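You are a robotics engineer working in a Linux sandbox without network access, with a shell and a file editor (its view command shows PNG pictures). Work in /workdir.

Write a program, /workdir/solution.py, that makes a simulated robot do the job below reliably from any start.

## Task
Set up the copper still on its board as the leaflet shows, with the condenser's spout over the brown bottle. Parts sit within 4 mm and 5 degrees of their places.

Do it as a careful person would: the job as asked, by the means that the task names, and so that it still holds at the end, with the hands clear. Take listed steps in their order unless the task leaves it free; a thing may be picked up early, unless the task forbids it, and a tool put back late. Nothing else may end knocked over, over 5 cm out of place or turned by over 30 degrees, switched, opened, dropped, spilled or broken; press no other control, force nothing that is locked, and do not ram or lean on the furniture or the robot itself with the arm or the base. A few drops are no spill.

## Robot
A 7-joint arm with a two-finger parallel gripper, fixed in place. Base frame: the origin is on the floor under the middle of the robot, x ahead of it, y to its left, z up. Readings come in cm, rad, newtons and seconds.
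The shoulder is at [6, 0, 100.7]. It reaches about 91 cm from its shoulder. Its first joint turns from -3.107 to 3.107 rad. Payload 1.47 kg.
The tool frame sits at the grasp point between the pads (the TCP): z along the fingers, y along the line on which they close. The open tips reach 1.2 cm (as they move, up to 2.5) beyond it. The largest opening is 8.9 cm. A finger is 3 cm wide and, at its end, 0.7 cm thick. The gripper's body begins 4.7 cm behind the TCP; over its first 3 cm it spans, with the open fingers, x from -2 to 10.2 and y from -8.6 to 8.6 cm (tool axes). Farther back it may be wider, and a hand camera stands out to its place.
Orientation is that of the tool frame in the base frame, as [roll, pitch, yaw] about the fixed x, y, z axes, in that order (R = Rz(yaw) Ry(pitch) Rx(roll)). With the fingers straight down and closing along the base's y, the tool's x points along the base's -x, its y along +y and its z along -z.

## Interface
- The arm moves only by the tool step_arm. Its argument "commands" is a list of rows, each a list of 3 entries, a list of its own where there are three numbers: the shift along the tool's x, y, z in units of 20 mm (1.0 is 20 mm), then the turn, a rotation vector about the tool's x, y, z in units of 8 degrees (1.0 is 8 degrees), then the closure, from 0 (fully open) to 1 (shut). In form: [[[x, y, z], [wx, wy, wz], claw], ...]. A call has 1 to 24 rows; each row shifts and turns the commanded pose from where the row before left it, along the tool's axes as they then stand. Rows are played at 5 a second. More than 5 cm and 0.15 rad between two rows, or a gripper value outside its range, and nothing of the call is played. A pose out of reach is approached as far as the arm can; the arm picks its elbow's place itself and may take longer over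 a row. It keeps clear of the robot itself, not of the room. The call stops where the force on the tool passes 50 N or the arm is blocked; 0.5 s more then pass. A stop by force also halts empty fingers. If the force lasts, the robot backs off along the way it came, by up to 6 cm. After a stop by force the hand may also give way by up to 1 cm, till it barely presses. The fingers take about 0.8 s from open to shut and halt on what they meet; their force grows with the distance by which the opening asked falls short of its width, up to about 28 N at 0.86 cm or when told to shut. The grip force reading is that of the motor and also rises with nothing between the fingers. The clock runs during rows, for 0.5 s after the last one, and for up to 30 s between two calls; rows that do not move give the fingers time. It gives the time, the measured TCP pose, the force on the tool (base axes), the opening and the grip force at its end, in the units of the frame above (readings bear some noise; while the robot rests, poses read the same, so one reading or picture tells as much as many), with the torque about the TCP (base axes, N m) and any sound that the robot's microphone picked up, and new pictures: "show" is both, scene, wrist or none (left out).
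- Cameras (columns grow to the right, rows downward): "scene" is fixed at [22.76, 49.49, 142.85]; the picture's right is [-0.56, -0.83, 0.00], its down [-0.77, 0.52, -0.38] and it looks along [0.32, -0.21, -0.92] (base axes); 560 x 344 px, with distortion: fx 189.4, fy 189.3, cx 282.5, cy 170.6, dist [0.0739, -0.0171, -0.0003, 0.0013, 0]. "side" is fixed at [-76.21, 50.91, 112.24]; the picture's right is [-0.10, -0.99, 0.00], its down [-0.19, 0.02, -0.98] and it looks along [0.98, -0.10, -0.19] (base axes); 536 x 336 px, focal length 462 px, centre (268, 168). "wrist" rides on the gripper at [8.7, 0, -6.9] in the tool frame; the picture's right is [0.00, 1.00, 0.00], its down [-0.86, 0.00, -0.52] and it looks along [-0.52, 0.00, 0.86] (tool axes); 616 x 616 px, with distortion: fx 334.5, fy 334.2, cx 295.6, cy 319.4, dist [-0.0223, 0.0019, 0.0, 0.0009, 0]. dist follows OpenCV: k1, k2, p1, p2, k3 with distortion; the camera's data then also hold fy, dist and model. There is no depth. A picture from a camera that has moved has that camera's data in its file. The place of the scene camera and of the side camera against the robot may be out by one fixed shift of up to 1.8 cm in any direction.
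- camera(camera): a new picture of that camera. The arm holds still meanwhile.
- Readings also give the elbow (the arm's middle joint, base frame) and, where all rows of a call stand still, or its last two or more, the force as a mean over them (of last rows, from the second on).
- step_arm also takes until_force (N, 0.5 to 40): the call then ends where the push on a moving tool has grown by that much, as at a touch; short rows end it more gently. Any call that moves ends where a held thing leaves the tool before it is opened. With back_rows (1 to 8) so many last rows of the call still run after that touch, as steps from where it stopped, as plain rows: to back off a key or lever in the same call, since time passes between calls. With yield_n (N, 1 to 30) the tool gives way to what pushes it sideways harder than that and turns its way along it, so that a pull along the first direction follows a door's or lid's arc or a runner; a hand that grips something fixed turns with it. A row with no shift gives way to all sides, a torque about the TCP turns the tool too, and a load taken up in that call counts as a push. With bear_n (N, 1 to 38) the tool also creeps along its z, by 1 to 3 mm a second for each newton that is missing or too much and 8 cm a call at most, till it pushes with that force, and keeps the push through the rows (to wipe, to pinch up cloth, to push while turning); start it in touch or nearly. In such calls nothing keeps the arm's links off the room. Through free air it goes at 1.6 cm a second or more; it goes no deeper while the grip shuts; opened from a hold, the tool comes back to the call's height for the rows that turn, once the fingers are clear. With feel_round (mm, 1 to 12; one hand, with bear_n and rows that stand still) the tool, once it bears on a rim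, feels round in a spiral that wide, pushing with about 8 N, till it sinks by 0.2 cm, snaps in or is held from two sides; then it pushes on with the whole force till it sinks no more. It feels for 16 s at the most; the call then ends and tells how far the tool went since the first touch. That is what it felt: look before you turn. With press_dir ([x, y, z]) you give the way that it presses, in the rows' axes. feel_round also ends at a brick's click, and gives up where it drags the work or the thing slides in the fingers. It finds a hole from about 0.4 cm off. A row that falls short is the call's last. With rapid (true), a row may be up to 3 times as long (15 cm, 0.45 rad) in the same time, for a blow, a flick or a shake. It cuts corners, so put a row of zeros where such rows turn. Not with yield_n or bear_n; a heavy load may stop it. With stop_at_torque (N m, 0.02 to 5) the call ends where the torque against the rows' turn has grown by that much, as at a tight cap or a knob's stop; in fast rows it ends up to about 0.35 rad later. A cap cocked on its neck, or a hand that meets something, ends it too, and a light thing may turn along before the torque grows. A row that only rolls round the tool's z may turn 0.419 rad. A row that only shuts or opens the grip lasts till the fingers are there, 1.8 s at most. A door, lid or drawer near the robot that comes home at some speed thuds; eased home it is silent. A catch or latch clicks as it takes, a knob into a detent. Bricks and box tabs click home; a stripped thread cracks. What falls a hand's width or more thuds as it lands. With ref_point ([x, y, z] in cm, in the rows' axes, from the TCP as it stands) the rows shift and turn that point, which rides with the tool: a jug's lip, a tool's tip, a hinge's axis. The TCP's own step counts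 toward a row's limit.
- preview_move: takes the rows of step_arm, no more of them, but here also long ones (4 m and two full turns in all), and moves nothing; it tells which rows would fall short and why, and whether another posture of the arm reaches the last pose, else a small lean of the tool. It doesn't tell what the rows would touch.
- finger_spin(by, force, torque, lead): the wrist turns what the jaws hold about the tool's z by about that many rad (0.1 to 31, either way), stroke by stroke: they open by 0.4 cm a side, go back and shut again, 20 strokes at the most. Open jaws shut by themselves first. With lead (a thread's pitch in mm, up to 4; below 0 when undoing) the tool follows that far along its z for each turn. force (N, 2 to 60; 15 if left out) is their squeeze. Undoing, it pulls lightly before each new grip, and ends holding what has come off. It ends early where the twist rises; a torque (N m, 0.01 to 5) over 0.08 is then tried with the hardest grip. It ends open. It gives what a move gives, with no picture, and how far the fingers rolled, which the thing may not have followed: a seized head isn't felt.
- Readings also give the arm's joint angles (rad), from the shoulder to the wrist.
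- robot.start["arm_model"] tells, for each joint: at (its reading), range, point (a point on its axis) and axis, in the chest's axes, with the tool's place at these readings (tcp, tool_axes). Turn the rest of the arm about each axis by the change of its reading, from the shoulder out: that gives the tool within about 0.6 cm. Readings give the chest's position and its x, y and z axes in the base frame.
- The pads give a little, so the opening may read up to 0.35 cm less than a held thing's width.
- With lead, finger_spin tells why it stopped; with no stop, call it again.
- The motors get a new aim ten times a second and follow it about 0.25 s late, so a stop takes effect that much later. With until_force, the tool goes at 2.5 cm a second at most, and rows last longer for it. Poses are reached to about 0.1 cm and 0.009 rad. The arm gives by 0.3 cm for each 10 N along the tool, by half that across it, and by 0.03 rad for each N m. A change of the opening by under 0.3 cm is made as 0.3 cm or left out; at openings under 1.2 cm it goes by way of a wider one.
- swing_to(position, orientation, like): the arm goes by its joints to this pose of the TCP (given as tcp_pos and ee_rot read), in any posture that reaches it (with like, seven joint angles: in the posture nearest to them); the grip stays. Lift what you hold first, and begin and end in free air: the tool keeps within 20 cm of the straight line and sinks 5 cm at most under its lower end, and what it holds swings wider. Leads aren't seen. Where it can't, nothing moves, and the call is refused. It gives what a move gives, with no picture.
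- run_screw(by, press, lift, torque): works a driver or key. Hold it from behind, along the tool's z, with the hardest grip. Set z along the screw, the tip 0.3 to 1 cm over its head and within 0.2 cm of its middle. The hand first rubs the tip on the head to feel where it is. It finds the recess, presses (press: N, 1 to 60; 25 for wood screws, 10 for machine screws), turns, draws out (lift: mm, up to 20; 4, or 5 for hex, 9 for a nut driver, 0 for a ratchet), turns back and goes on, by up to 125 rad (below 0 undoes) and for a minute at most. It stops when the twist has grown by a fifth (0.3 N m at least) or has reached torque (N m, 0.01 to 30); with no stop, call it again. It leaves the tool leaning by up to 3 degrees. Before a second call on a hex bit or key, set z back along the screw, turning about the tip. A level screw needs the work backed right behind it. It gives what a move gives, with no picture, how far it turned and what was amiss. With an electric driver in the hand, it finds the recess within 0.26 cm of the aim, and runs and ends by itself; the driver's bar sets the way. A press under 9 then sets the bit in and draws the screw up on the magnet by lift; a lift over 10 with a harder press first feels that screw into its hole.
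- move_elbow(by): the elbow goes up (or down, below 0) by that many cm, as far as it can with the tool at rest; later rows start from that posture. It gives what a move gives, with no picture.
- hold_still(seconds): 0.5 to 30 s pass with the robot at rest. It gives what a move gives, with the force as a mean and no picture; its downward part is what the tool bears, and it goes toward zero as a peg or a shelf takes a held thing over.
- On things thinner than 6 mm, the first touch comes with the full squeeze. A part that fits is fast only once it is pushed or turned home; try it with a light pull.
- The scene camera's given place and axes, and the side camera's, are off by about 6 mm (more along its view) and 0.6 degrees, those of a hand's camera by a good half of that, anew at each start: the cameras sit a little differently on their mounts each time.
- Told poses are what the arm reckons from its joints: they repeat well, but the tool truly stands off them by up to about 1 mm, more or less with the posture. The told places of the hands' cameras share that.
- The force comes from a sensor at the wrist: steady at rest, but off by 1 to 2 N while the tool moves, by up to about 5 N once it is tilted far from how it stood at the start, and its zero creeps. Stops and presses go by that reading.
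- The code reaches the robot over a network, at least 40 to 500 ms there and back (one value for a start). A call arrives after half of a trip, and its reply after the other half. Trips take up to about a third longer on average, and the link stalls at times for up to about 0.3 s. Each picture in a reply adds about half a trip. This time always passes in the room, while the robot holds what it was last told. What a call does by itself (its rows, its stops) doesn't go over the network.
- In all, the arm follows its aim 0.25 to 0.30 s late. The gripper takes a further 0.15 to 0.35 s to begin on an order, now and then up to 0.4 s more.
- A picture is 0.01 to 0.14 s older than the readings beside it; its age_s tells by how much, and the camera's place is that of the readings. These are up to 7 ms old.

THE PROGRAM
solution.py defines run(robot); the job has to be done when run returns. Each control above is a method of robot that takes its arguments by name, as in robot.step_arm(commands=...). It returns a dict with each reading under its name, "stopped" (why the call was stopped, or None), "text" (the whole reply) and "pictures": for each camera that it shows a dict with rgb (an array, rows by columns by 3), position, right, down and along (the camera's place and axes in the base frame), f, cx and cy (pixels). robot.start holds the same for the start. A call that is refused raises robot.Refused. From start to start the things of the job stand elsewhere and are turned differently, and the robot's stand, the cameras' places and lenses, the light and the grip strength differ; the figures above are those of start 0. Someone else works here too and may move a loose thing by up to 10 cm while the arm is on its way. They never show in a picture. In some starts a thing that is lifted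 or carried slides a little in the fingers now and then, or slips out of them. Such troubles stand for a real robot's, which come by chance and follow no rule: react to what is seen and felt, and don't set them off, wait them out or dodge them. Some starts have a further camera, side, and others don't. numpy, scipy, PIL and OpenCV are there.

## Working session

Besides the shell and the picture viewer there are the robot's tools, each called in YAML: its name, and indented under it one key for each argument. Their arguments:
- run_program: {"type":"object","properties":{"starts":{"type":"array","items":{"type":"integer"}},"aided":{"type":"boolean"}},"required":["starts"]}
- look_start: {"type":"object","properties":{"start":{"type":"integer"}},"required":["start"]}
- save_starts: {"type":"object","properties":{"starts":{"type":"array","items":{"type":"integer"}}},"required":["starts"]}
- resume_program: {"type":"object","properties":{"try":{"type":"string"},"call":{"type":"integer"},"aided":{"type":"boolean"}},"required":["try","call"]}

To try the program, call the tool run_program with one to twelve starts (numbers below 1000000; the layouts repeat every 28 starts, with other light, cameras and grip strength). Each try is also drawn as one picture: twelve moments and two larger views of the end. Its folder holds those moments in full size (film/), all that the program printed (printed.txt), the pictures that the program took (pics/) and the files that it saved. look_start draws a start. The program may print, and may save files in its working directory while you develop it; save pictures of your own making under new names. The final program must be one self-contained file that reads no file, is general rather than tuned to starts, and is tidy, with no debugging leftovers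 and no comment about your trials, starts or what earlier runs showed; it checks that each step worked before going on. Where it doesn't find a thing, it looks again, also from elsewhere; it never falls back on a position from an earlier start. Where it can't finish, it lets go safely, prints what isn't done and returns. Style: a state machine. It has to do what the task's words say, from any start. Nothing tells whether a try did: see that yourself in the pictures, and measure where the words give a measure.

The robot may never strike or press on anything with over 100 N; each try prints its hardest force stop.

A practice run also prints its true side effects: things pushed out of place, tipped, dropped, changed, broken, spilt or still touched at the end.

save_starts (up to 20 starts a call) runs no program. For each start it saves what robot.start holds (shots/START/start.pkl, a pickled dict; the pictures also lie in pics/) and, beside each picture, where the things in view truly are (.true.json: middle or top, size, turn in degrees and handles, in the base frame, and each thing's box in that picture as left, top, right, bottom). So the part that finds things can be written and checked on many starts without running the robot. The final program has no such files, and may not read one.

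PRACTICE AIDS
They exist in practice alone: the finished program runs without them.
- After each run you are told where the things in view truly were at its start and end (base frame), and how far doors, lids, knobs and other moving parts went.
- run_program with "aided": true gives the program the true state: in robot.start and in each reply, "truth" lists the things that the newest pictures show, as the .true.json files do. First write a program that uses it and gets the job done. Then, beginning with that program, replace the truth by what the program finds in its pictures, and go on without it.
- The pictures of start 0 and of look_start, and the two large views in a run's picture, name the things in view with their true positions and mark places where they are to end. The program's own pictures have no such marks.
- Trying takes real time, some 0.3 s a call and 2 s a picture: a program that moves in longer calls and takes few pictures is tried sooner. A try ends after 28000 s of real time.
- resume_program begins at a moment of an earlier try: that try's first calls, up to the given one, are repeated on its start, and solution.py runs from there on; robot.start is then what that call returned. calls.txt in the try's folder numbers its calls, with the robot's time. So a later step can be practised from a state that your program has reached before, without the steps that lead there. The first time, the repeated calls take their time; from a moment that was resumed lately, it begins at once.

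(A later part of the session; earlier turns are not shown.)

```bash
cd /workdir; wc -l src/*.py tools/*; ls runs | tail -30; cat src/10_geometry.py src/20_kit.py
```

```text
   282 src/10_geometry.py
   147 src/20_kit.py
   177 src/30_camera.py
    84 src/35_calibrate.py
    72 src/40_fit.py
   148 src/50_find.py
   273 src/55_bench.py
   177 src/60_arm.py
   133 src/70_plan.py
   151 src/75_grips.py
   493 src/80_job.py
     4 src/90_run.py
    26 tools/base.py
    19 tools/brief.py
     6 tools/build.sh
    55 tools/cam.py
     1 tools/corr1.npy
    72 tools/dev.py
    78 tools/devtail.py
    26 tools/dims.py
     4 tools/ed.py
    11 tools/fit1.py
     1 tools/mount0.npy
     1 tools/mount11.npy
     1 tools/mount17.npy
     1 tools/mount2.npy
     1 tools/mount20.npy
     1 tools/mount23.npy
     1 tools/mount25.npy
     2 tools/mount27.npy
     1 tools/mount3.npy
     1 tools/mount5.npy
     1 tools/mount8.npy
    32 tools/rect.py
    79 tools/shapefit.py
    11 tools/slides.py
    12 tools/summ.py
    19 tools/t_gauge.py
    10 tools/t_survey.py
  2614 total
014_start11
014_start2
014_start5
014_start6
014_start7
014_start8
014_start9
015_start8
016_start1
016_start2
016_start27
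016_start6
016_start8
016_start9
017_start0
017_start1
017_start2
017_start20
017_start3
017_start9
018_start1
018_start20
018_start3
020_start4
021_start10
021_start12
021_start13
021_start14
021_start5
021_start7
import copy
import itertools
from collections import Counter
from dataclasses import dataclass
from functools import cached_property

import cv2
import numpy as np
from scipy.interpolate import CubicSpline
from scipy.ndimage import gaussian_filter
from scipy.optimize import least_squares
from scipy.sparse.csgraph import dijkstra
from scipy.spatial.transform import Rotation

# ---------------------------------------------------------------------------
# Geometry (cm and rad throughout)
# ---------------------------------------------------------------------------

UP = np.array([0.0, 0.0, 1.0])
rad = np.radians


def vec(*values):
    return np.array(values, float)


def norm(v):
    return np.sqrt(np.einsum("...i,...i->...", v, v))


def unit(v):
    return v / np.maximum(norm(v), 1e-9)[..., None]


def wrap(angle):
    return (angle + np.pi) % (2 * np.pi) - np.pi


def rotation(vector):
    return cv2.Rodrigues(np.asarray(vector, float))[0]


def angle_between(a, b):
    return float(np.arctan2(norm(np.cross(a, b)), a @ b))


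def turn_onto(a, b):
    """The least rotation that takes direction a to direction b."""
    axis = np.cross(a, b)
    if norm(axis) < 1e-6:
        axis = np.cross(a, vec(0.6, 0.8, 0.1))
    return rotation(unit(axis) * angle_between(a, b))


def level(heading, length=1.0):
    return length * vec(np.cos(heading), np.sin(heading), 0.0)


class Pose:
    def __init__(self, p=(0, 0, 0), R=None):
        self.p = np.array(p, float)
        self.R = np.eye(3) if R is None else np.array(R, float)

    @staticmethod
    def upright(p, yaw=0.0):
        return Pose(p, rotation(UP * yaw))

    def __call__(self, points):
        return np.asarray(points, float) @ self.R.T + self.p

    def __matmul__(self, other):
        return Pose(self(other.p), self.R @ other.R)

    def local(self, points):
        return (np.asarray(points, float) - self.p) @ self.R

    def inverse(self):
        return Pose(-self.p @ self.R, self.R.T)

    def shifted(self, by):
        return Pose(self.p + by, self.R)

    def turned(self, R, about):
        return Pose(about + R @ (self.p - about), R @ self.R)

    def near(self, other, distance, angle):
        return norm(self.p - other.p) < distance and Rotation.from_matrix(self.R.T @ other.R).magnitude() < angle

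    @property
    def axis(self):
        return self.R[:, 2]

    @property
    def yaw(self):
        return float(np.arctan2(self.R[1, 0], self.R[0, 0]))

    @property
    def lean(self):
        return angle_between(self.axis, UP)


def subdivide(points, spacing):
    """A polyline with points added so that no piece is longer than spacing."""
    points = np.asarray(points, float)
    pieces = [np.linspace(a, b, int(np.ceil(norm(b - a) / spacing - 1e-6)), endpoint=False)
              for a, b in zip(points, points[1:])]
    return np.vstack(pieces + [points[-1:]])


def curve(*points):
    """A smooth line through the points."""
    points = np.array(points, float)
    length = np.r_[0, np.cumsum(norm(np.diff(points, axis=0)))]
    return list(CubicSpline(length, points)(np.linspace(0, length[-1], int(length[-1] / 0.3) + 2)))


def circles(rings, spacing):
    """Points round (radius, height) rings: the ring of each, and its way out and along."""
    counts = np.clip((2 * np.pi * rings[:, 0] / spacing).astype(int), 12, 72) * (rings[:, 0] > 0.05)
    ring = np.repeat(np.arange(len(rings)), counts)
    phi = np.concatenate([np.arange(n) * 2 * np.pi / max(n, 1) for n in counts])
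    out = np.c_[np.cos(phi), np.sin(phi), 0 * phi]
    return out * rings[ring, :1] + UP * rings[ring, 1:], ring, out, np.cross(UP, out)


class Lathe:
    """A solid of revolution about z. Its (radius, height) outline runs up the outside."""

    CELL = 0.025

    def __init__(self, material, outline, at=(0, 0, 0)):
        self.material, self.at = material, vec(*at)
        self.outline = outline = np.array(outline, float)
        self.ring = subdivide(np.vstack([outline, outline[:1]]), 0.35)[:-1]
        step = np.roll(self.ring, -1, 0) - self.ring
        self.middle, self.way = self.ring + step / 2, unit(step)
        self.normal = self.way[:, ::-1] * [1, -1]
        self.corner = np.sum(self.way * np.roll(self.way, 1, 0), 1) < np.cos(rad(33))
        self.rim = circles(self.ring, 0.3)
        reach, low, high = outline[:, 0].max(), outline[:, 1].min(), outline[:, 1].max()
        self.box = self.at + [[-reach, -reach, low], [reach, reach, high]]
        self.origin = vec(0, low - 2)
        solid = np.zeros((int((high - low + 4) / self.CELL), int((reach + 2) / self.CELL)), np.uint8)
        cv2.fillPoly(solid, [np.round((outline - self.origin) / self.CELL).astype(np.int32)], 1)
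        self.field = self.CELL * (cv2.distanceTransform(1 - solid, cv2.DIST_L2, 5)
                                  - np.maximum(cv2.distanceTransform(solid, cv2.DIST_L2, 5) - 1, 0))

    def distance(self, points):
        q = points - self.at
        cell = np.stack([np.hypot(q[..., 0], q[..., 1]), q[..., 2] - self.origin[1]], -1) / self.CELL
        inside = np.clip(cell, 0, np.array(self.field.shape[::-1]) - 1)
        index = (inside + 0.5).astype(int)
        return self.field[index[..., 1], index[..., 0]] + norm(cell - inside) * self.CELL

    def contour(self, eye):
        """Points and tangents of the rims and of the outline seen from eye."""
        eye = eye - self.at
        points, ring, out, along = self.rim
        offset = self.normal[:, 1] * (eye[2] - self.middle[:, 1]) - self.normal[:, 0] * self.middle[:, 0]
        toward = out @ eye
        after = self.normal[ring, 0] * toward + offset[ring] > 0
        before = self.normal[ring - 1, 0] * toward + offset[ring - 1] > 0
        shown = np.where(self.corner[ring], after | before, after != before)
        cosine = -offset / np.maximum(self.normal[:, 0] * np.hypot(eye[0], eye[1]), 1e-6)
        side = np.tile(np.flatnonzero((np.abs(cosine) < 1) & (self.normal[:, 0] > 0.2)), 2)
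        phi = np.arctan2(eye[1], eye[0]) + np.arccos(cosine[side]) * np.repeat([1, -1], len(side) // 2)
        out = np.c_[np.cos(phi), np.sin(phi), 0 * phi]
        limb = out * self.middle[side, :1] + UP * self.middle[side, 1:]
        return (np.vstack([points[shown], limb]) + self.at,
                np.vstack([along[shown], out * self.way[side, :1] + UP * self.way[side, 1:]]))

    def surface(self):
        points, ring, out, _ = circles(self.middle[::2], 0.7)
        normal = self.normal[::2][ring]
        return points + self.at, out * normal[:, :1] + UP * normal[:, 1:]


class Tube:
    """A round bar along a polyline."""

    def __init__(self, material, radius, line):
        self.material, self.radius, self.line = material, radius, np.array(line, float)
        dense = subdivide(self.line, 0.3)
        self.middle, self.way = (dense[1:] + dense[:-1]) / 2, unit(np.diff(dense, axis=0))
        self.box = np.array([self.line.min(0) - radius, self.line.max(0) + radius])

    def distance(self, points):
        start, step = self.line[:-1], np.diff(self.line, axis=0)
        q = points[..., None, :] - start
        share = np.clip(np.sum(q * step, -1) / np.sum(step * step, -1), 0, 1)
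        return norm(q - share[..., None] * step).min(-1) - self.radius

    def contour(self, eye):
        across = unit(np.cross(self.way, eye - self.middle)) * self.radius
        return np.vstack([self.middle + across, self.middle - across]), np.vstack([self.way] * 2)

    def surface(self):
        middle, way = self.middle[::2], self.way[::2]
        u = unit(np.cross(way, vec(0.01, 1, 0)))
        normal = np.vstack([np.cos(a) * u + np.sin(a) * np.cross(way, u) for a in np.arange(6) * np.pi / 3])
        return np.tile(middle, (6, 1)) + self.radius * normal, normal


class Block:
    """A box between two corners."""

    def __init__(self, material, low, high, spacing=0.6):
        self.material, self.box, self.spacing = material, np.sort(np.array([low, high], float), 0), spacing

    def distance(self, points):
        q = np.abs(points - self.box.mean(0)) - (self.box[1] - self.box[0]) / 2
        return norm(np.maximum(q, 0)) + np.minimum(q.max(-1), 0)

    def ticks(self, axis, spacing):
        edges = np.linspace(*self.box[:, axis], int(np.ceil(np.ptp(self.box[:, axis]) / spacing)) + 1)
        return (edges[1:] + edges[:-1]) / 2

    def contour(self, eye):
        lines = [np.array(list(itertools.product(
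            *[self.ticks(k, self.spacing) if k == axis else self.box[:, k] for k in range(3)])))
            for axis in range(3)]
        return np.vstack(lines), np.repeat(np.eye(3), [len(line) for line in lines], 0)

    def surface(self):
        faces = [np.array(list(itertools.product(
            *[[self.box[end, k]] if k == axis else self.ticks(k, 2 * self.spacing) for k in range(3)])))
            for end in range(2) for axis in range(3)]
        return np.vstack(faces), np.repeat(np.vstack([-np.eye(3), np.eye(3)]), [len(f) for f in faces], 0)


class Shape:
    """A rigid thing made of solids."""

    def __init__(self, *solids):
        self.solids = solids
        corners = np.vstack([solid.box for solid in solids])
        self.bounds = Block(None, corners.min(0), corners.max(0))
        self.centre = self.bounds.box.mean(0)
        self.height = self.bounds.box[1, 2]
        self.keyed = not all(isinstance(solid, Lathe) and not solid.at[:2].any() for solid in solids)  # not round
        skins = [solid.surface() for solid in solids]
        points, normals = (np.vstack(column) for column in zip(*skins))
        materials = np.repeat([solid.material for solid in solids], [len(skin[0]) for skin in skins])
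        bare = self.distance(points + 0.08 * normals) > 0.02
        self.skin, self.normals, self.materials = points[bare], normals[bare], materials[bare]

    def distance(self, points, within=0.3):
        """Signed distance to the surface, cut off at within."""
        flat = points.reshape(-1, 3)
        result = np.full(len(flat), float(within))
        for solid in self.solids:
            near = np.flatnonzero(((flat > solid.box[0] - within) & (flat < solid.box[1] + within)).all(1))
            if len(near):
                result[near] = np.minimum(result[near], solid.distance(flat[near]))
        return result.reshape(points.shape[:-1])

    def hides(self, points, eye):
        """Which points this shape covers as seen from eye."""
        ray = unit(eye - points)
        with np.errstate(divide="ignore", invalid="ignore"):
            crossing = (self.bounds.box[:, None] - points) / ray
        enter = np.maximum(np.nanmax(crossing.min(0), 1), 0.1)
        leave = np.minimum(np.nanmin(crossing.max(0), 1), norm(eye - points))
        through = np.flatnonzero(leave > enter)
        hidden = np.zeros(len(points), bool)
        if len(through):
            steps = enter[through, None] + (leave - enter)[through, None] * np.linspace(0, 1, 40) ** 1.4
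            probes = points[through, None] + steps[..., None] * ray[through, None]
            hidden[through] = self.distance(probes, 0.0).min(1) < -0.04
        return hidden

    def contour(self, eye):
        points, tangents = (np.vstack(column) for column in zip(*[s.contour(eye) for s in self.solids]))
        shown = ~self.hides(points, eye) & (self.distance(points, 0.0) > -0.04)
        return points[shown], tangents[shown]

    def face(self, eye):
        """Surface points seen from eye: place, material and the area each shows."""
        area = np.sum(self.normals * unit(eye - self.skin), 1)
        front = np.flatnonzero(area > 0.25)
        front = front[~self.hides(self.skin[front], eye)]
        return self.skin[front], self.materials[front], area[front]


# ---------------------------------------------------------------------------
# The kit. Each shape has its origin in the middle of its foot and z up.
# ---------------------------------------------------------------------------

WOOD, WALNUT, COPPER, BRASS, IRON, GLASS, PALE = range(7)
OPEN = 8.87  # the hand's largest opening


def rod(material, radius, low, high, at=(0, 0, 0)):
    return Lathe(material, [(0, low), (radius, low), (radius, high), (0, high)], at)


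def sleeve(material, outer, inner, low, high, at=(0, 0, 0)):
    return Lathe(material, [(inner, low), (outer, low), (outer, high), (inner, high)], at)


BURNER = Shape(
    Lathe(BRASS, [(0, 0), (2.37, 0), (2.42, 1.9), (2.37, 2.14), (1.08, 2.7), (1.08, 3.42), (0, 3.42)]),
    rod(PALE, 0.32, 3.42, 4.26))
BOTTLE = Shape(
    Lathe(GLASS, [(0, 0), (1.84, 0), (1.81, 5.0), (1.1, 6.05), (1.09, 7.2), (0.83, 7.2), (0.83, 3), (0, 3)]))
STOVE = Shape(sleeve(IRON, 4.3, 3.95, 0, 5.6))
POT = Shape(
    Lathe(COPPER, [(0, 0), (3.7, 0), (3.7, 0.8),
                   *curve((4.45, 0.8), (4.84, 1.8), (4.92, 2.8), (4.43, 4.5), (2.8, 5.75)),
                   (2.8, 7.8), (2.62, 7.8), (2.5, 5.6), (1.87, 5.6), (1.87, 5.3), (4.4, 3.5), (0, 0.4)]))
SIEVE = Shape(rod(PALE, 2.34, 0, 0.28), rod(PALE, 0.29, 0.28, 2.38), rod(BRASS, 0.68, 2.38, 3.58))
COLUMN = Shape(
    sleeve(BRASS, 2.35, 2.0, 0, 1.0),
    Lathe(COPPER, [(2.0, 1.0), (2.8, 1.0), (2.82, 5.2), (2.62, 5.2), (2.55, 4.7), (2.5, 1.3), (2.0, 1.3)]))
HEAD = Shape(
    rod(BRASS, 2.35, 0, 1.0),
    Lathe(COPPER, [(0, 1), *curve((2.86, 1), (3.3, 1.8), (3.42, 2.55), (3.0, 3.66), (2.04, 4.45), (1.13, 5.17)),
                   (0.97, 5.62), (0, 5.62)]),
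    Lathe(BRASS, [(0, 5.62), (0.97, 5.62), (0.97, 7.22), (0.83, 7.22), (0.62, 6.8), (0.62, 5.7), (0, 5.7)]))
CUP = Shape(
    Lathe(COPPER, [(0, 0), (2.89, 0), (2.9, 6.6), (2.68, 6.6), (2.63, 0.4), (0, 0.4)]),
    Tube(BRASS, 0.3, [(2.9, 0, 1.8), (6.0, 0, 1.3), (6.7, 0, 0.9), (6.75, 0, 0.3)]))
COIL = Shape(
    sleeve(COPPER, 2.38, 1.88, 0, 5.22),
    Lathe(BRASS, [(0, 6.9), (0.97, 6.9), (0.97, 9.0), (0.83, 9.0), (0.65, 8.6), (0.65, 7.4), (0, 7.4)]))
PIPE = Shape(
    Tube(COPPER, 0.49, [(0, 0, 7.8), (0, 0, 8.55), (0.18, 0, 9.05), (0.65, 0, 9.32), (1.3, 0, 9.27), (10.55, 0, 5.93),
                        (11.15, 0, 5.55), (11.5, 0, 5.0), (11.6, 0, 4.45), (11.6, 0, 2.4)]),
    *[Lathe(BRASS, [(0, 0), (0.4, 0), (0.5, 0.7), (0.5, 2.0), (0, 2.0)], at) for at in ((0, 0, 5.38), (11.6, 0, 0))],
    Lathe(BRASS, [(0, 9.3), (0.55, 9.3), (0.78, 9.75), (0.78, 11.8), (0.48, 11.8), (0.3, 11.4), (0.3, 9.6), (0, 9.6)],
          (1.55, 0, 0)))
DIAL = Shape(
    Lathe(PALE, [(0, 0), (0.19, 0.15), (0.19, 1.95), (0.58, 1.95), (0.58, 2.55), (1.46, 2.55), (1.46, 3.68), (0, 3.68)]))

# The board's frame: origin under its middle, y along it to the burner's ring, x to the leaflet.
PLANK = Shape(Block(WALNUT, (-6.0, -14, 0), (6.0, 14, 1.6), 1.0))
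BIG_RING = Shape(Lathe(BRASS, [(2.55, 0), (3.83, 0), (3.8, 0.4), (3.62, 0.78), (2.78, 0.78), (2.58, 0.4)]))
SMALL_RING = Shape(Lathe(BRASS, [(2.02, 0), (2.3, 0), (2.3, 0.75), (2.18, 0.75), (2.02, 0.35)]))
STAND = Shape(Lathe(BRASS, [(0, 0), (1.97, 0), (1.97, 0.38), (0.88, 1.2), (0.88, 7.6), (3.5, 7.6), (3.5, 9.1),
                            (3.28, 9.1), (3.05, 8.5), (3.02, 8.1), (0, 8.1)]))
FITTINGS = {"plank": (PLANK, (0, 0, 0)), "big ring": (BIG_RING, (0, 7.35, 1.6)),
            "stand": (STAND, (0, -4.18, 1.6)), "small ring": (SMALL_RING, (0, -11.13, 1.6))}
BOARD = Shape(PLANK.solids[0], *[Lathe(BRASS, shape.solids[0].outline, at)
                                 for shape, at in FITTINGS.values() if shape is not PLANK])

# The rack, in the frame of the pipe that stands in it.
RACK = Shape(
    Block(WALNUT, (-1.7, -1.7, -0.8), (18.4, 1.7, 0), 1.0),
    rod(WALNUT, 1.25, 0, 7.0), rod(WALNUT, 1.25, 0, 2.0, (11.6, 0, 0)), rod(WALNUT, 1.25, 0, 2.0, (16.7, 0, 0)))
# The parts that don't stand by themselves, and the poses in which the rack can hold them.
RACKED = {"pipe": [Pose.upright((0, 0, 0), yaw) for yaw in rad([0, 35, -35, 215, 145])],
          "thermometer": [Pose((16.7, 0, 0.05))]}

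# The leaflet's frame: origin in the middle of its lower edge, y along that edge, z up its face.
LEAFLET = Shape(Block(PALE, (0, -21, 0), (0.4, 21, 30.5), 1.5))
LEAFLET_LEAN = rad(18.3)
LEAFLET_FOOT = Shape(Block(PALE, (0, -21, 0), (13, 21, 0.4), 5.0))

# What the arm keeps out of, in the board's frame. The surroundings: wall, window sill, counter and what is on it.
TABLE = Shape(Block(WOOD, (-22.8, -36.5, -5), (21.5, 37.2, 0), 50.0))
CLUTTER = Shape(Block(WOOD, (-22.8, -36.5, -5), (21.5, 37.2, 13), 50.0))
SURROUNDINGS = Shape(*[Block(WOOD, low, high, 50.0) for low, high in (
    ((21.4, -90, -5), (40, 90, 90)),
    ((15.4, 10.3, 21.7), (21.5, 90, 25.3)),
    ((-45, -90, -5), (21.5, -37.2, 18.4)),
    ((-35, -90, 18), (21.5, -46, 43)))])


@dataclass(frozen=True, eq=False)
class Hold:
    """A stretch of a part that the fingers can take, from low to high along the z of a frame on the part.

    It is round about that z or, if flat, has two faces across the frame's y."""
    width: float
    low: float
    high: float
    frame: Pose = Pose()
    flat: bool = False

    @property
    def opening(self):
        return min(self.width + 1.6, OPEN)


def from_below(height):
    return Pose(UP * height, rotation(vec(np.pi, 0, 0)))


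def along_pipe(way):
    return Pose((5, 0, 7.93), rotation(vec(0, way * np.pi / 2 + rad(19.85), 0)))


def by_faces(thickness, low, high, height):
    """The holds on the edge of a disc at that height."""
    frames = [Pose(UP * height, rotation(vec(way * np.pi / 2, 0, 0))) for way in (-1, 1)]
    return [Hold(thickness, low, high, frame, flat=True) for frame in frames]


@dataclass(frozen=True)
class Part:
    name: str
    shape: Shape
    base: str  # what it goes on
    seat: float  # the height of its foot over the foot of its base
    depth: float  # how far it goes in
    holds: tuple  # the best first


PIPE_SPAN, WELL = 11.6, vec(1.55, 0, 0)
CUP_BODY, SPOUT = Shape(CUP.solids[0]), Shape(CUP.solids[1])

# In the leaflet's order.
PARTS = {part.name: part for part in (
    Part("burner", BURNER, "big ring", 0.0, 0.75, (Hold(4.84, 0.92, 2.0), Hold(4.84, 0, 2.0, from_below(2.0)))),
    Part("bottle", BOTTLE, "small ring", 0.0, 0.75, (Hold(3.7, 2.3, 5.0), Hold(3.7, 3.4, 5.0), Hold(2.16, 6.0, 7.2))),
    Part("stove", STOVE, "big ring", 0.0, 0.75, (Hold(8.6, 2.6, 5.6), Hold(8.6, 3.8, 5.6))),
    Part("pot", POT, "stove", 4.8, 0.8, (Hold(5.64, 5.95, 7.8),)),
    Part("sieve", SIEVE, "pot", 5.6, 2.2, (Hold(1.36, 1.95, 3.58), Hold(1.36, 2.45, 3.58))),
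    Part("column", COLUMN, "pot", 6.8, 1.0,
         (Hold(5.64, 1.9, 5.2), Hold(5.64, 3.2, 5.2), Hold(5.64, 1.2, 4.2, from_below(5.2)))),
    Part("head", HEAD, "column", 4.2, 1.0, (Hold(1.92, 5.4, 7.22),)),
    Part("cup", CUP, "stand", 8.1, 1.0,
         (Hold(5.78, 3.0, 6.6), Hold(5.78, 4.5, 6.6), Hold(5.78, 2.5, 6.6, from_below(6.6)))),
    Part("coil", COIL, "cup", 0.4, 6.2, (Hold(1.92, 6.8, 9.0), Hold(1.92, 7.5, 9.0))),
    Part("pipe", PIPE, "coil", 7.4, 2.1,
         (Hold(1.56, 10.15, 11.8, Pose(WELL)), *[Hold(1.0, -1.5, 1.5, along_pipe(way)) for way in (-1, 1)])),
    Part("thermometer", DIAL, "pipe", 9.8, 1.95,
         (Hold(2.94, 2.1, 3.68), Hold(2.94, 2.6, 3.68), Hold(2.94, 0.15, 1.13, from_below(3.68)),
          *by_faces(1.13, 0.72, 1.46, 3.115))))}
```

```bash
cd /workdir; cat src/80_job.py
```

```text
# ---------------------------------------------------------------------------
# The job
# ---------------------------------------------------------------------------

# Where to look for the board from: turns of the arm about its shoulder, round after round.
LOOKOUTS = rad([[-5, 25, 55], [70, 40, 10], [-20, -45, -70], [85, 110, 135]])
# Where to look for the parts: x and y in the board's frame, the hand's heading against the board, its tilt.
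SURVEYS = ([(-8, -24, -60, 30), (-4, -24, 20, 20), (-12, 0, 0, 15), (-2, 0, 70, 30),
            (6, 22, 50, 35), (-8, 24, -30, 20), (4, 12, -50, 30)],
           [(10, 26, 0, 40), (-10, 26, 60, 20), (-12, 10, -60, 20), (0, -4, 0, 40),
            (-12, -10, 60, 20), (0, -18, -30, 40), (-8, -30, -20, 10)])
# Sideways shifts (cm) with which to try again where a part lands on a rim.
NUDGES = [vec(0, 0, 0)] + [level(angle, size) for size in (0.15, 0.3) for angle in rad([0, 180, 90, 270])]
TOUCH, PUSH = 4.0, 7.0  # N
SEATED = 0.35
TWISTED = 0.3  # the upper arm's roll from which the elbow is set upright again


class Job:
    """A state machine: each state is a method that does one step, checks it and returns the next state."""

    def __init__(self, robot):
        self.arm = Arm(robot)
        self.kin = self.arm.kin
        self.bench = None
        self.part = self.grip = self.goal = None  # what is being moved, how, and where to
        self.parking = False  # whether the goal is only a spot on the table
        self.held = None  # the thing in the fingers, in the tool frame
        self.taken = None  # that thing's pose in the tool frame, and the hand's pose, as the fingers shut
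        self.misses = []  # hand poses at which they didn't get hold
        self.unsure = False  # whether the part was let go higher than expected
        self.views = []
        self.lost = []  # where parts were last seen
        self.vetted = {}  # parts, as they stood, that will still be within reach at their turn
        self.tries = Counter()
        self.problem = None

    def run(self):
        state = self.find_board
        while state:
            try:
                state = state()
            except Exception as error:
                state = self.fail(f"{type(error).__name__} in {state.__name__}: {error}")

    # Helpers

    def again(self, what, limit):
        """Count a try; False once there have been too many."""
        self.tries[what] += 1
        return self.tries[what] <= limit

    def fail(self, problem):
        self.problem = self.problem or problem
        return self.give_up if self.again("give up", 3) else self.report

    def lose(self, names):
        """Forget where these parts are, and with them all that stood on them."""
        bench, names = self.bench, set(names)
        for name, part in PARTS.items():
            if name in names or (name in bench.fixed and names.intersection(bench.bases(part))):
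                names.add(name)
                bench.fixed.discard(name)
                self.lost.append(bench.things.pop(name).centre)
        self.bench.shaken |= names
        return self.look_again

    def planner(self):
        balls = laden_balls(self.arm.width, self.held) if self.held else hand_balls(self.arm.opening)
        return Planner(self.kin, balls, self.bench.obstacles())

    def go(self, *goals):
        """Go to the first of the goals to which there is a free way; False if the hand didn't get there."""
        arm, planner = self.arm, self.planner()
        ways = (planner.route(arm.aim, goal, margin) for margin in (2.0, 0.8) for goal in goals)
        way = next(filter(None, ways), [])
        for stop in way:
            if abs(arm.joints[2]) > TWISTED and planner.may_swing(arm.joints, arm.aim):
                arm.swing(arm.aim)
            if not self.intact() or not arm.travel([stop]):
                return False
        return bool(way)

    def look_at(self, target, distance, heading, tilt):
        """A list with a picture of the target, empty if the hand finds no place to take it from."""
        return [self.arm.look()] if self.go(*self.planner().vantages(target, distance, heading, tilt)[:4]) else []

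    def look_round(self, target, distance):
        bearing = self.kin.azimuth(target)
        return sum((self.look_at(target, distance, bearing + rad(turn), rad(tilt))
                    for turn, tilt in ((-70, 5), (0, 45), (70, 5))), [])

    def finder(self, bench, part):
        return GripFinder(self.kin, part, bench.obstacles(part.name), self.misses)

    def standoff(self, hand):
        """The pose from which the hand comes in to the part, or to which it leaves."""
        pose = self.bench.things[self.part.name].pose
        return backed(hand, STANDOFF, self.finder(self.bench, self.part).descents([hand], self.grip.hold, pose)[1][0])

    def held_thing(self, hand):
        return Thing(self.held.shape, hand @ self.held.pose)

    def intact(self):
        """False if the fingers have lost what they held."""
        return not self.held or abs(self.arm.width - self.grip.hold.width + 0.1) < 0.6

    def gauge(self, view):
        """Note it if the view shows that the part has slid or swung in the fingers."""
        (pose, then), hand, others = self.taken, view.tool, self.bench.others()
        downs = [-UP, -hand.R @ then.R[2]] if angle_between(hand.R[2], then.R[2]) > rad(15) else [-UP]
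        loose = self.part.name in self.bench.shaken and self.part.shape is not DIAL
        fit = slid(Thing(self.part.shape, hand @ pose), view, downs, others, loose)
        unmoved = refine(self.held_thing(hand), [view], UNMOVED, others)
        if clarity(fit, [view], others) > 1.3 * clarity(unmoved, [view], others):
            self.held = Thing(fit.shape, hand.inverse() @ fit.pose)

    def seated_hand(self):
        """The hand's pose when what it holds is at its goal."""
        place = self.goal if self.parking else self.bench.place(self.part)
        if not self.parking and not self.part.shape.keyed:
            place = Pose.upright(place.p, self.goal.yaw)
        return place @ self.held.pose.inverse()

    # Finding things

    def find_board(self):
        arm, kin = self.arm, self.kin
        if not self.again("board", len(LOOKOUTS)):
            return self.fail("the board is nowhere to be seen")
        high = kin.shoulder[2] + 17
        arm.travel([arm.aim.shifted(UP * max(high - arm.aim.p[2], 0))])
        turns = LOOKOUTS[self.tries["board"] - 1]
        for turn in sorted(turns, reverse=bool(kin.azimuth(arm.aim.p) > turns[1])):
            arm.swing(hand_pose(kin.around(turn, 44, high), turn, rad(31)))
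            self.views.append(arm.look())
        height = table_height(calibrate(arm.mount, self.views))
        frame = height and find_board(self.views, height, kin.around(turns[1], 45, 0))
        if not frame:
            return self.find_board
        self.bench = Bench(frame)
        return self.survey

    def survey(self):
        bench, first = self.bench, not self.tries["survey"]
        stops = SURVEYS[self.tries["survey"] % len(SURVEYS)]
        self.tries["survey"] += 1
        bench.cluttered, views = True, []
        if (bench.frame.local(self.arm.aim.p)[1] > 0) != (stops[0][1] > 0):
            stops = stops[::-1]
        for x, y, heading, tilt in stops:
            views += self.look_at(bench.frame((x, y, 3)), 34, bench.frame.yaw + rad(heading), rad(tilt))
        if first:
            calibrate(self.arm.mount, self.views + views)
            bench.measure_fixtures(self.views + views)
        self.views = views
        return self.identify

    def look_again(self):
        """Look round the places where parts were last seen."""
        bench, places = self.bench, self.lost
        if not self.again("lost", 15):
            return self.fail("parts keep getting lost")
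        self.go(Planner(self.kin, hand_balls(OPEN), bench.obstacles()).hover(self.arm.aim, 0))
        self.arm.grip(OPEN)
        bench.cluttered, self.lost, self.views = True, [], []
        for i, place in enumerate(places):
            if all(norm((place - other)[:2]) > 8 for other in places[:i]):
                self.views += self.look_round(place * [1, 1, 0] + UP * (bench.frame.p[2] + 4), 32)
        gone = bench.gone(PARTS, self.views)
        if gone:
            self.lose(gone)
            self.lost = []
        return self.identify

    def identify(self):
        """Find the missing parts in the last pictures, and look closely at the doubtful ones."""
        bench, seen = self.bench, []
        for part, thing in bench.search(self.views):
            if part.name not in bench.things and len(seen) < 4 and all(norm(thing.centre - p) > 3 for p in seen):
                seen.append(thing.centre)
                bench.search(self.look_round(thing.centre, 25), LIKELY, thing.centre)
        if bench.missing() and self.again(("missing", bench.missing()[0].name), 2):
            return self.survey
        bench.cluttered, self.views = False, []
        return self.choose

    # Deciding

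    def way_to_place(self, bench, name):
        part = PARTS[name]
        return self.finder(bench, part).best_handling(bench.things[name].pose, [bench.place(part)], part.shape.keyed)

    def way_to_park(self, bench, name):
        """The best way to stand a part on a free spot or, if it has fallen awkwardly, to lay it there."""
        part, pose, robot = PARTS[name], bench.things[name].pose, self.kin.shoulder

        def way_to_stand(start, room):
            return self.finder(room, part).best_handling(start, room.stands(part, robot), part.shape is PIPE)

        stand = way_to_stand(pose, bench)
        if pose.lean < FALLEN or stand and (stand.cost < HARD or self.tries["laid", name]):
            return stand
        future, berths = bench.at_turn_of(name), bench.berths(part, pose, robot)
        berths = list(itertools.islice((berth for berth in berths if way_to_stand(berth, future)), 3)) or berths
        lay = self.finder(bench, part).best_handling(pose, berths, part.shape.keyed)
        return lay if lay and not (stand and stand.cost < lay.cost + 2) else stand

    def rescue(self):
        """A handling that moves a part away before the growing still shuts it in, or None."""
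        bench = self.bench
        for name in bench.loose()[1:]:
            thing = bench.things.get(name)
            if thing and self.vetted.get(name) is not thing and bench.things["plank"].distance(thing.centre, 9) < 9:
                later = self.way_to_place(bench.at_turn_of(name), name)
                if later and later.cost < HARD:
                    self.vetted[name] = thing
                    continue
                now = self.way_to_park(bench, name)
                if now and not (later and later.cost < now.cost + 1) and self.again(("rescue", name), 6):
                    return now
        return None

    def make_room(self, name):
        """A handling that parks the part for a new grip, or else a neighbour that is in the hand's way."""
        bench = self.bench
        found = self.way_to_park(bench, name)
        neighbours = [other for other in bench.loose() if other != name and other in bench.things]
        for other in sorted(neighbours, key=lambda other: norm(bench.things[other].centre - bench.things[name].centre))[:3]:
            if not found and self.way_to_park(bench.without(other), name):
                found = self.way_to_park(bench, other)
        return found

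    def choose(self):
        bench = self.bench
        if self.problem:
            return self.give_up
        if not bench.loose():
            return self.inspect
        part = PARTS[bench.loose()[0]]
        if part.name not in bench.things:
            return self.fail(f"the {part.name} is nowhere to be seen")
        if bench.in_place(part, rad(2.5 if self.tries[part.name] < 3 else 4)):
            bench.fixed.add(part.name)
            return self.choose
        rescue = self.rescue()
        if not rescue and not self.again(part.name, 12):
            return self.fail(f"the {part.name} doesn't get to its place")
        lying = bench.things[part.name].pose.lean > FALLEN and part.shape is not DIAL
        direct = None if rescue or lying else self.way_to_place(bench, part.name)
        handling = rescue or direct or self.make_room(part.name)
        if not handling:
            return self.fail(f"the hand has no room to take the {part.name}")
        self.part, self.grip, self.goal, self.parking = handling.part, handling.grip, handling.goal, not direct
        return self.approach

    # Moving a part

    def approach(self):
        """Come near in two steps, and see each time that the part and its neighbours are where they were."""
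        arm, bench, name = self.arm, self.bench, self.part.name
        thing, arm.opening = bench.things[name], self.grip.hold.opening
        heading, tilt, _ = hand_angles(thing.pose @ self.grip.hand)
        views = self.look_at(thing.centre, 27, heading + rad(30), max(tilt, rad(10)))
        if name in self.bench.shaken:
            views += self.look_at(thing.centre, 22, heading - rad(60), rad(40))
        gone = bench.gone(bench.loose(), views[-1:])
        if gone:
            return self.lose(gone)
        if name in self.bench.shaken and views:
            bench.things[name] = bench.relocated(name, views) or thing
            if angle_between(bench.things[name].pose.axis, thing.pose.axis) > rad(7) and self.again(("askew", name), 3):
                return self.choose
        if not self.go(self.standoff(bench.things[name].pose @ self.grip.hand)):
            return self.lose([name])
        self.views = views + [arm.look()]
        if not self.confirm():
            return self.lose([name])
        pose = bench.things[name].pose
        cramped = np.isinf(self.finder(bench, self.part).descents([pose @ self.grip.hand], self.grip.hold, pose)[0][0])
        return self.choose if cramped and self.again(("cramped", name), 2) else self.reach

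    def confirm(self):
        """Whether the newest view shows the part where it was; its pose is then refined by all the views."""
        bench, name = self.bench, self.part.name
        fit = bench.refitted(name, self.views[-1:]) and bench.refitted(name, self.views)
        bench.things[name] = fit or bench.things[name]
        return bool(fit)

    def reach(self):
        """Bring the open fingers round the part."""
        arm = self.arm
        hand = self.bench.things[self.part.name].pose @ self.grip.hand
        outside = self.standoff(hand)
        if arm.travel([outside]) and (arm.creep(hand, 0.4, TOUCH) or arm.pose.near(hand, 0.4, 0.05)):
            self.views.append(arm.look())
            if self.confirm():
                return self.grasp
        self.misses.append(hand)
        arm.travel([outside], 1.5)
        return self.lose([self.part.name])

    def grasp(self):
        arm, hold, name = self.arm, self.grip.hold, self.part.name
        arm.grip(hold.width + 0.5)
        arm.grip(hold.width - 1.1)
        if abs(arm.width - hold.width + 0.1) > 0.45:
            self.misses.append(arm.aim)
            arm.grip(hold.opening)
            arm.travel([self.standoff(arm.aim)], 1.5)
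            return self.lose([name])
        pose = arm.pose.inverse() @ self.bench.things.pop(name).pose
        middle, axis = (pose @ self.grip.frame)(UP * (hold.low + hold.high) / 2), (pose @ self.grip.frame).axis
        pose = pose.turned(turn_onto(axis, axis * [1, 0, 1]), middle)  # the pads square and centre it
        self.held = Thing(self.part.shape, pose.shifted(vec(0, -middle[1], 0)))
        self.taken, self.unsure, self.tries["carry"] = (self.held.pose, arm.pose), False, 0
        return self.lift

    def lift(self):
        """Raise the part straight up till it is clear of what it stood on or in."""
        arm, planner = self.arm, self.planner()
        poses = [arm.aim.shifted(UP * rise) for rise in np.arange(0.8, self.part.depth + 1.7, 0.4)]
        gaps = np.minimum(planner.rate(poses)[0], 0.7)
        arm.creep(poses[int(np.argmax(gaps > gaps.max() - 0.05))], 0.4, 20)
        return self.dropped if not self.intact() else self.put_down if self.parking else self.carry

    def dropped(self):
        self.lost.append(self.held_thing(self.arm.pose).centre)
        self.bench.shaken.add(self.part.name)
        self.held, self.tries["laid", self.part.name] = None, 0
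        self.arm.grip(self.grip.hold.opening)
        return self.look_again

    def peeks(self, view, side):
        """Poses to one side of the part's place from which its base shows past it, the best first."""
        bench, planner = self.bench, self.planner()
        hover = planner.hover(self.seated_hand(), self.part.depth + 2)
        heading = hand_angles(hover)[0]
        poses = [hover.shifted(level(heading, -back) + level(heading + np.pi / 2, side * aside) + UP * up)
                 for back in (-3, 1, 5, 9) for aside in (3, 7) for up in (0, 4)]
        poses = [pose for pose, gap in zip(poses, planner.rate(poses, 0.3)[0]) if gap > 1.2]

        def worth(pose):
            shares = [share_in_sight(bench.things[name], view.imagined(pose), bench.others(name) + [self.held_thing(pose)])
                      for name in bench.bases(self.part)]
            return min(shares) - 0.02 * norm(pose.p - hover.p)
        return sorted(poses, key=worth, reverse=True)

    def carry(self):
        """Bring the part near its place, and take a picture of it and its base from either side."""
        if not self.again("carry", 2):
            return self.set_aside
        views = []
        for side in (-1, 1):
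            arrived = self.go(*self.peeks(self.views[-1], side)[:3])
            if not self.intact():
                return self.dropped
            if arrived:
                views.append(self.arm.look())
        if not views:
            return self.carry
        self.views = views
        return self.align

    def align(self):
        """Measure how the part sits in the fingers and where its base stands."""
        bench = self.bench
        self.gauge(self.views[-1])
        views = [view.without(self.held_thing(view.tool)) for view in self.views]
        for name in bench.bases(self.part):
            fit = bench.refitted(name, views)
            if not fit:
                return self.carry
            bench.things[name] = fit
        return self.seat

    def seat(self):
        """Lower the part onto its base."""
        if self.go(self.planner().hover(self.seated_hand(), self.part.depth + 2)) and self.insert():
            return self.release
        return self.carry if self.intact() else self.dropped

    def insert(self):
        """Lower the part till it bears, with nudges if it lands on a rim. True if it has gone in by its depth."""
        arm, depth = self.arm, self.part.depth
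        for count, nudge in enumerate(NUDGES):
            aim = self.seated_hand().shifted(nudge)
            if arm.travel([aim.shifted(UP * (depth + (0.5 if count else 1.2)))], 1.2) and self.intact():
                arm.creep(aim.shifted(UP * -0.6), 0.12, PUSH)
            if not self.intact():
                return False
            if self.proud() > SEATED and count % 4 == 0:
                self.gauge(arm.look())
            self.unsure = abs(self.proud()) > SEATED
            if self.proud() < np.clip(depth - 1, SEATED, 1.2):
                return True
            arm.creep(arm.aim.shifted(UP * 0.6), 0.3, 20)
        arm.travel([self.seated_hand().shifted(UP * (depth + 2))], 1.2)
        return False

    def proud(self):
        """How much higher the part is than its goal."""
        return self.arm.pose.p[2] - self.seated_hand().p[2]

    def set_aside(self):
        """Choose a spot on the table for the part in the fingers."""
        bench, part, robot = self.bench, self.part, self.kin.shoulder
        if not self.again("set aside", 12):
            return self.fail(f"the {part.name} can't be put down")
        spots = bench.stands(part, robot) + bench.berths(part, self.held_thing(self.arm.aim).pose, robot)
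        for spot in spots[self.tries["put down", part.name] % len(spots):]:
            spins = HEADINGS[:1 if part.shape is PIPE or part.shape.keyed and spot.lean > FALLEN else None]
            goals = [spot @ Pose.upright((0, 0, 0), spin) for spin in spins]
            hands = [goal @ self.held.pose.inverse() for goal in goals]
            costs = self.finder(bench, part).descents(hands, self.grip.hold, spot)[0]
            costs += [0.005 * self.planner().effort(self.arm.aim, hand) if level_enough(hand) else np.inf for hand in hands]
            if np.isfinite(costs.min()):
                self.goal, self.parking = goals[costs.argmin()], True
                return self.put_down
        return self.fail(f"there is no room for the {part.name}")

    def put_down(self):
        """Lower the part onto the table, or into the rack."""
        arm, bench, name = self.arm, self.bench, self.part.name
        racked = name in RACKED and self.goal.lean < FALLEN
        if self.go(self.planner().hover(self.seated_hand(), 2 + racked * self.part.depth)) and self.intact():
            view = arm.look()
            self.gauge(view)
            if racked:
                rack = bench.refitted("rack", [view.without(self.held_thing(view.tool))]) or bench.things["rack"]
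                self.goal, bench.things["rack"] = rack.pose @ bench.things["rack"].pose.inverse() @ self.goal, rack
                if self.insert():
                    return self.release
            elif arm.travel([self.seated_hand().shifted(UP * 1.5)], 1.2):
                arm.creep(self.seated_hand().shifted(UP * -1.0), 0.12, TOUCH)
                if self.intact() and self.proud() < 1.2:
                    self.tries["laid", name] = int(self.goal.lean > FALLEN)
                    return self.release
        self.tries["put down", name] += 1
        return self.set_aside if self.intact() else self.dropped

    def release(self):
        arm = self.arm
        self.bench.things[self.part.name] = self.held_thing(self.seated_hand())
        self.held = None
        arm.grip(self.grip.hold.opening)
        arm.travel([self.standoff(arm.aim)], 1.5)
        return self.check

    def check(self):
        """See that the part stands where it was put; if that is in doubt, see from all sides how it stands."""
        bench, name = self.bench, self.part.name
        thing, views = bench.things[name], [self.arm.look()]
        fit = bench.refitted(name, views)
        if not fit or not fit.pose.near(thing.pose, 0.35, 0.05) or self.unsure or self.part.shape is CUP:
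            fit = bench.relocated(name, views + self.look_round(thing.centre, 24))
        if not fit:
            return self.lose([name])
        bench.things[name] = fit
        if fit.upright and self.part.shape is not DIAL:
            self.bench.shaken.discard(name)
        return self.choose

    # Ending

    def inspect(self):
        """Look the whole still over."""
        gone = self.bench.gone(PARTS, self.look_round(self.bench.frame((0, 1, 16)), 36))
        return self.lose(gone) if gone else self.withdraw

    def give_up(self):
        if self.held and self.tries["give up"] == 1:
            return self.set_aside
        if self.held:
            self.arm.creep(self.arm.aim.shifted(UP * (self.bench.frame.p[2] - self.arm.aim.p[2])), 0.4, TOUCH)
            self.held = None
            self.arm.grip(self.grip.hold.opening)
        return self.withdraw if self.bench else self.report

    def withdraw(self):
        kin = self.kin
        azimuth = kin.azimuth(self.bench.frame.p)
        self.go(hand_pose(kin.around(azimuth, 34, kin.shoulder[2] + 15), azimuth, rad(10)))
        return self.report

    def report(self):
        if self.problem:
            print(f"Not in place: {', '.join(self.bench.loose() if self.bench else PARTS)}. Reason: {self.problem}.")
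        else:
            print("The still is set up.")
        return None
```

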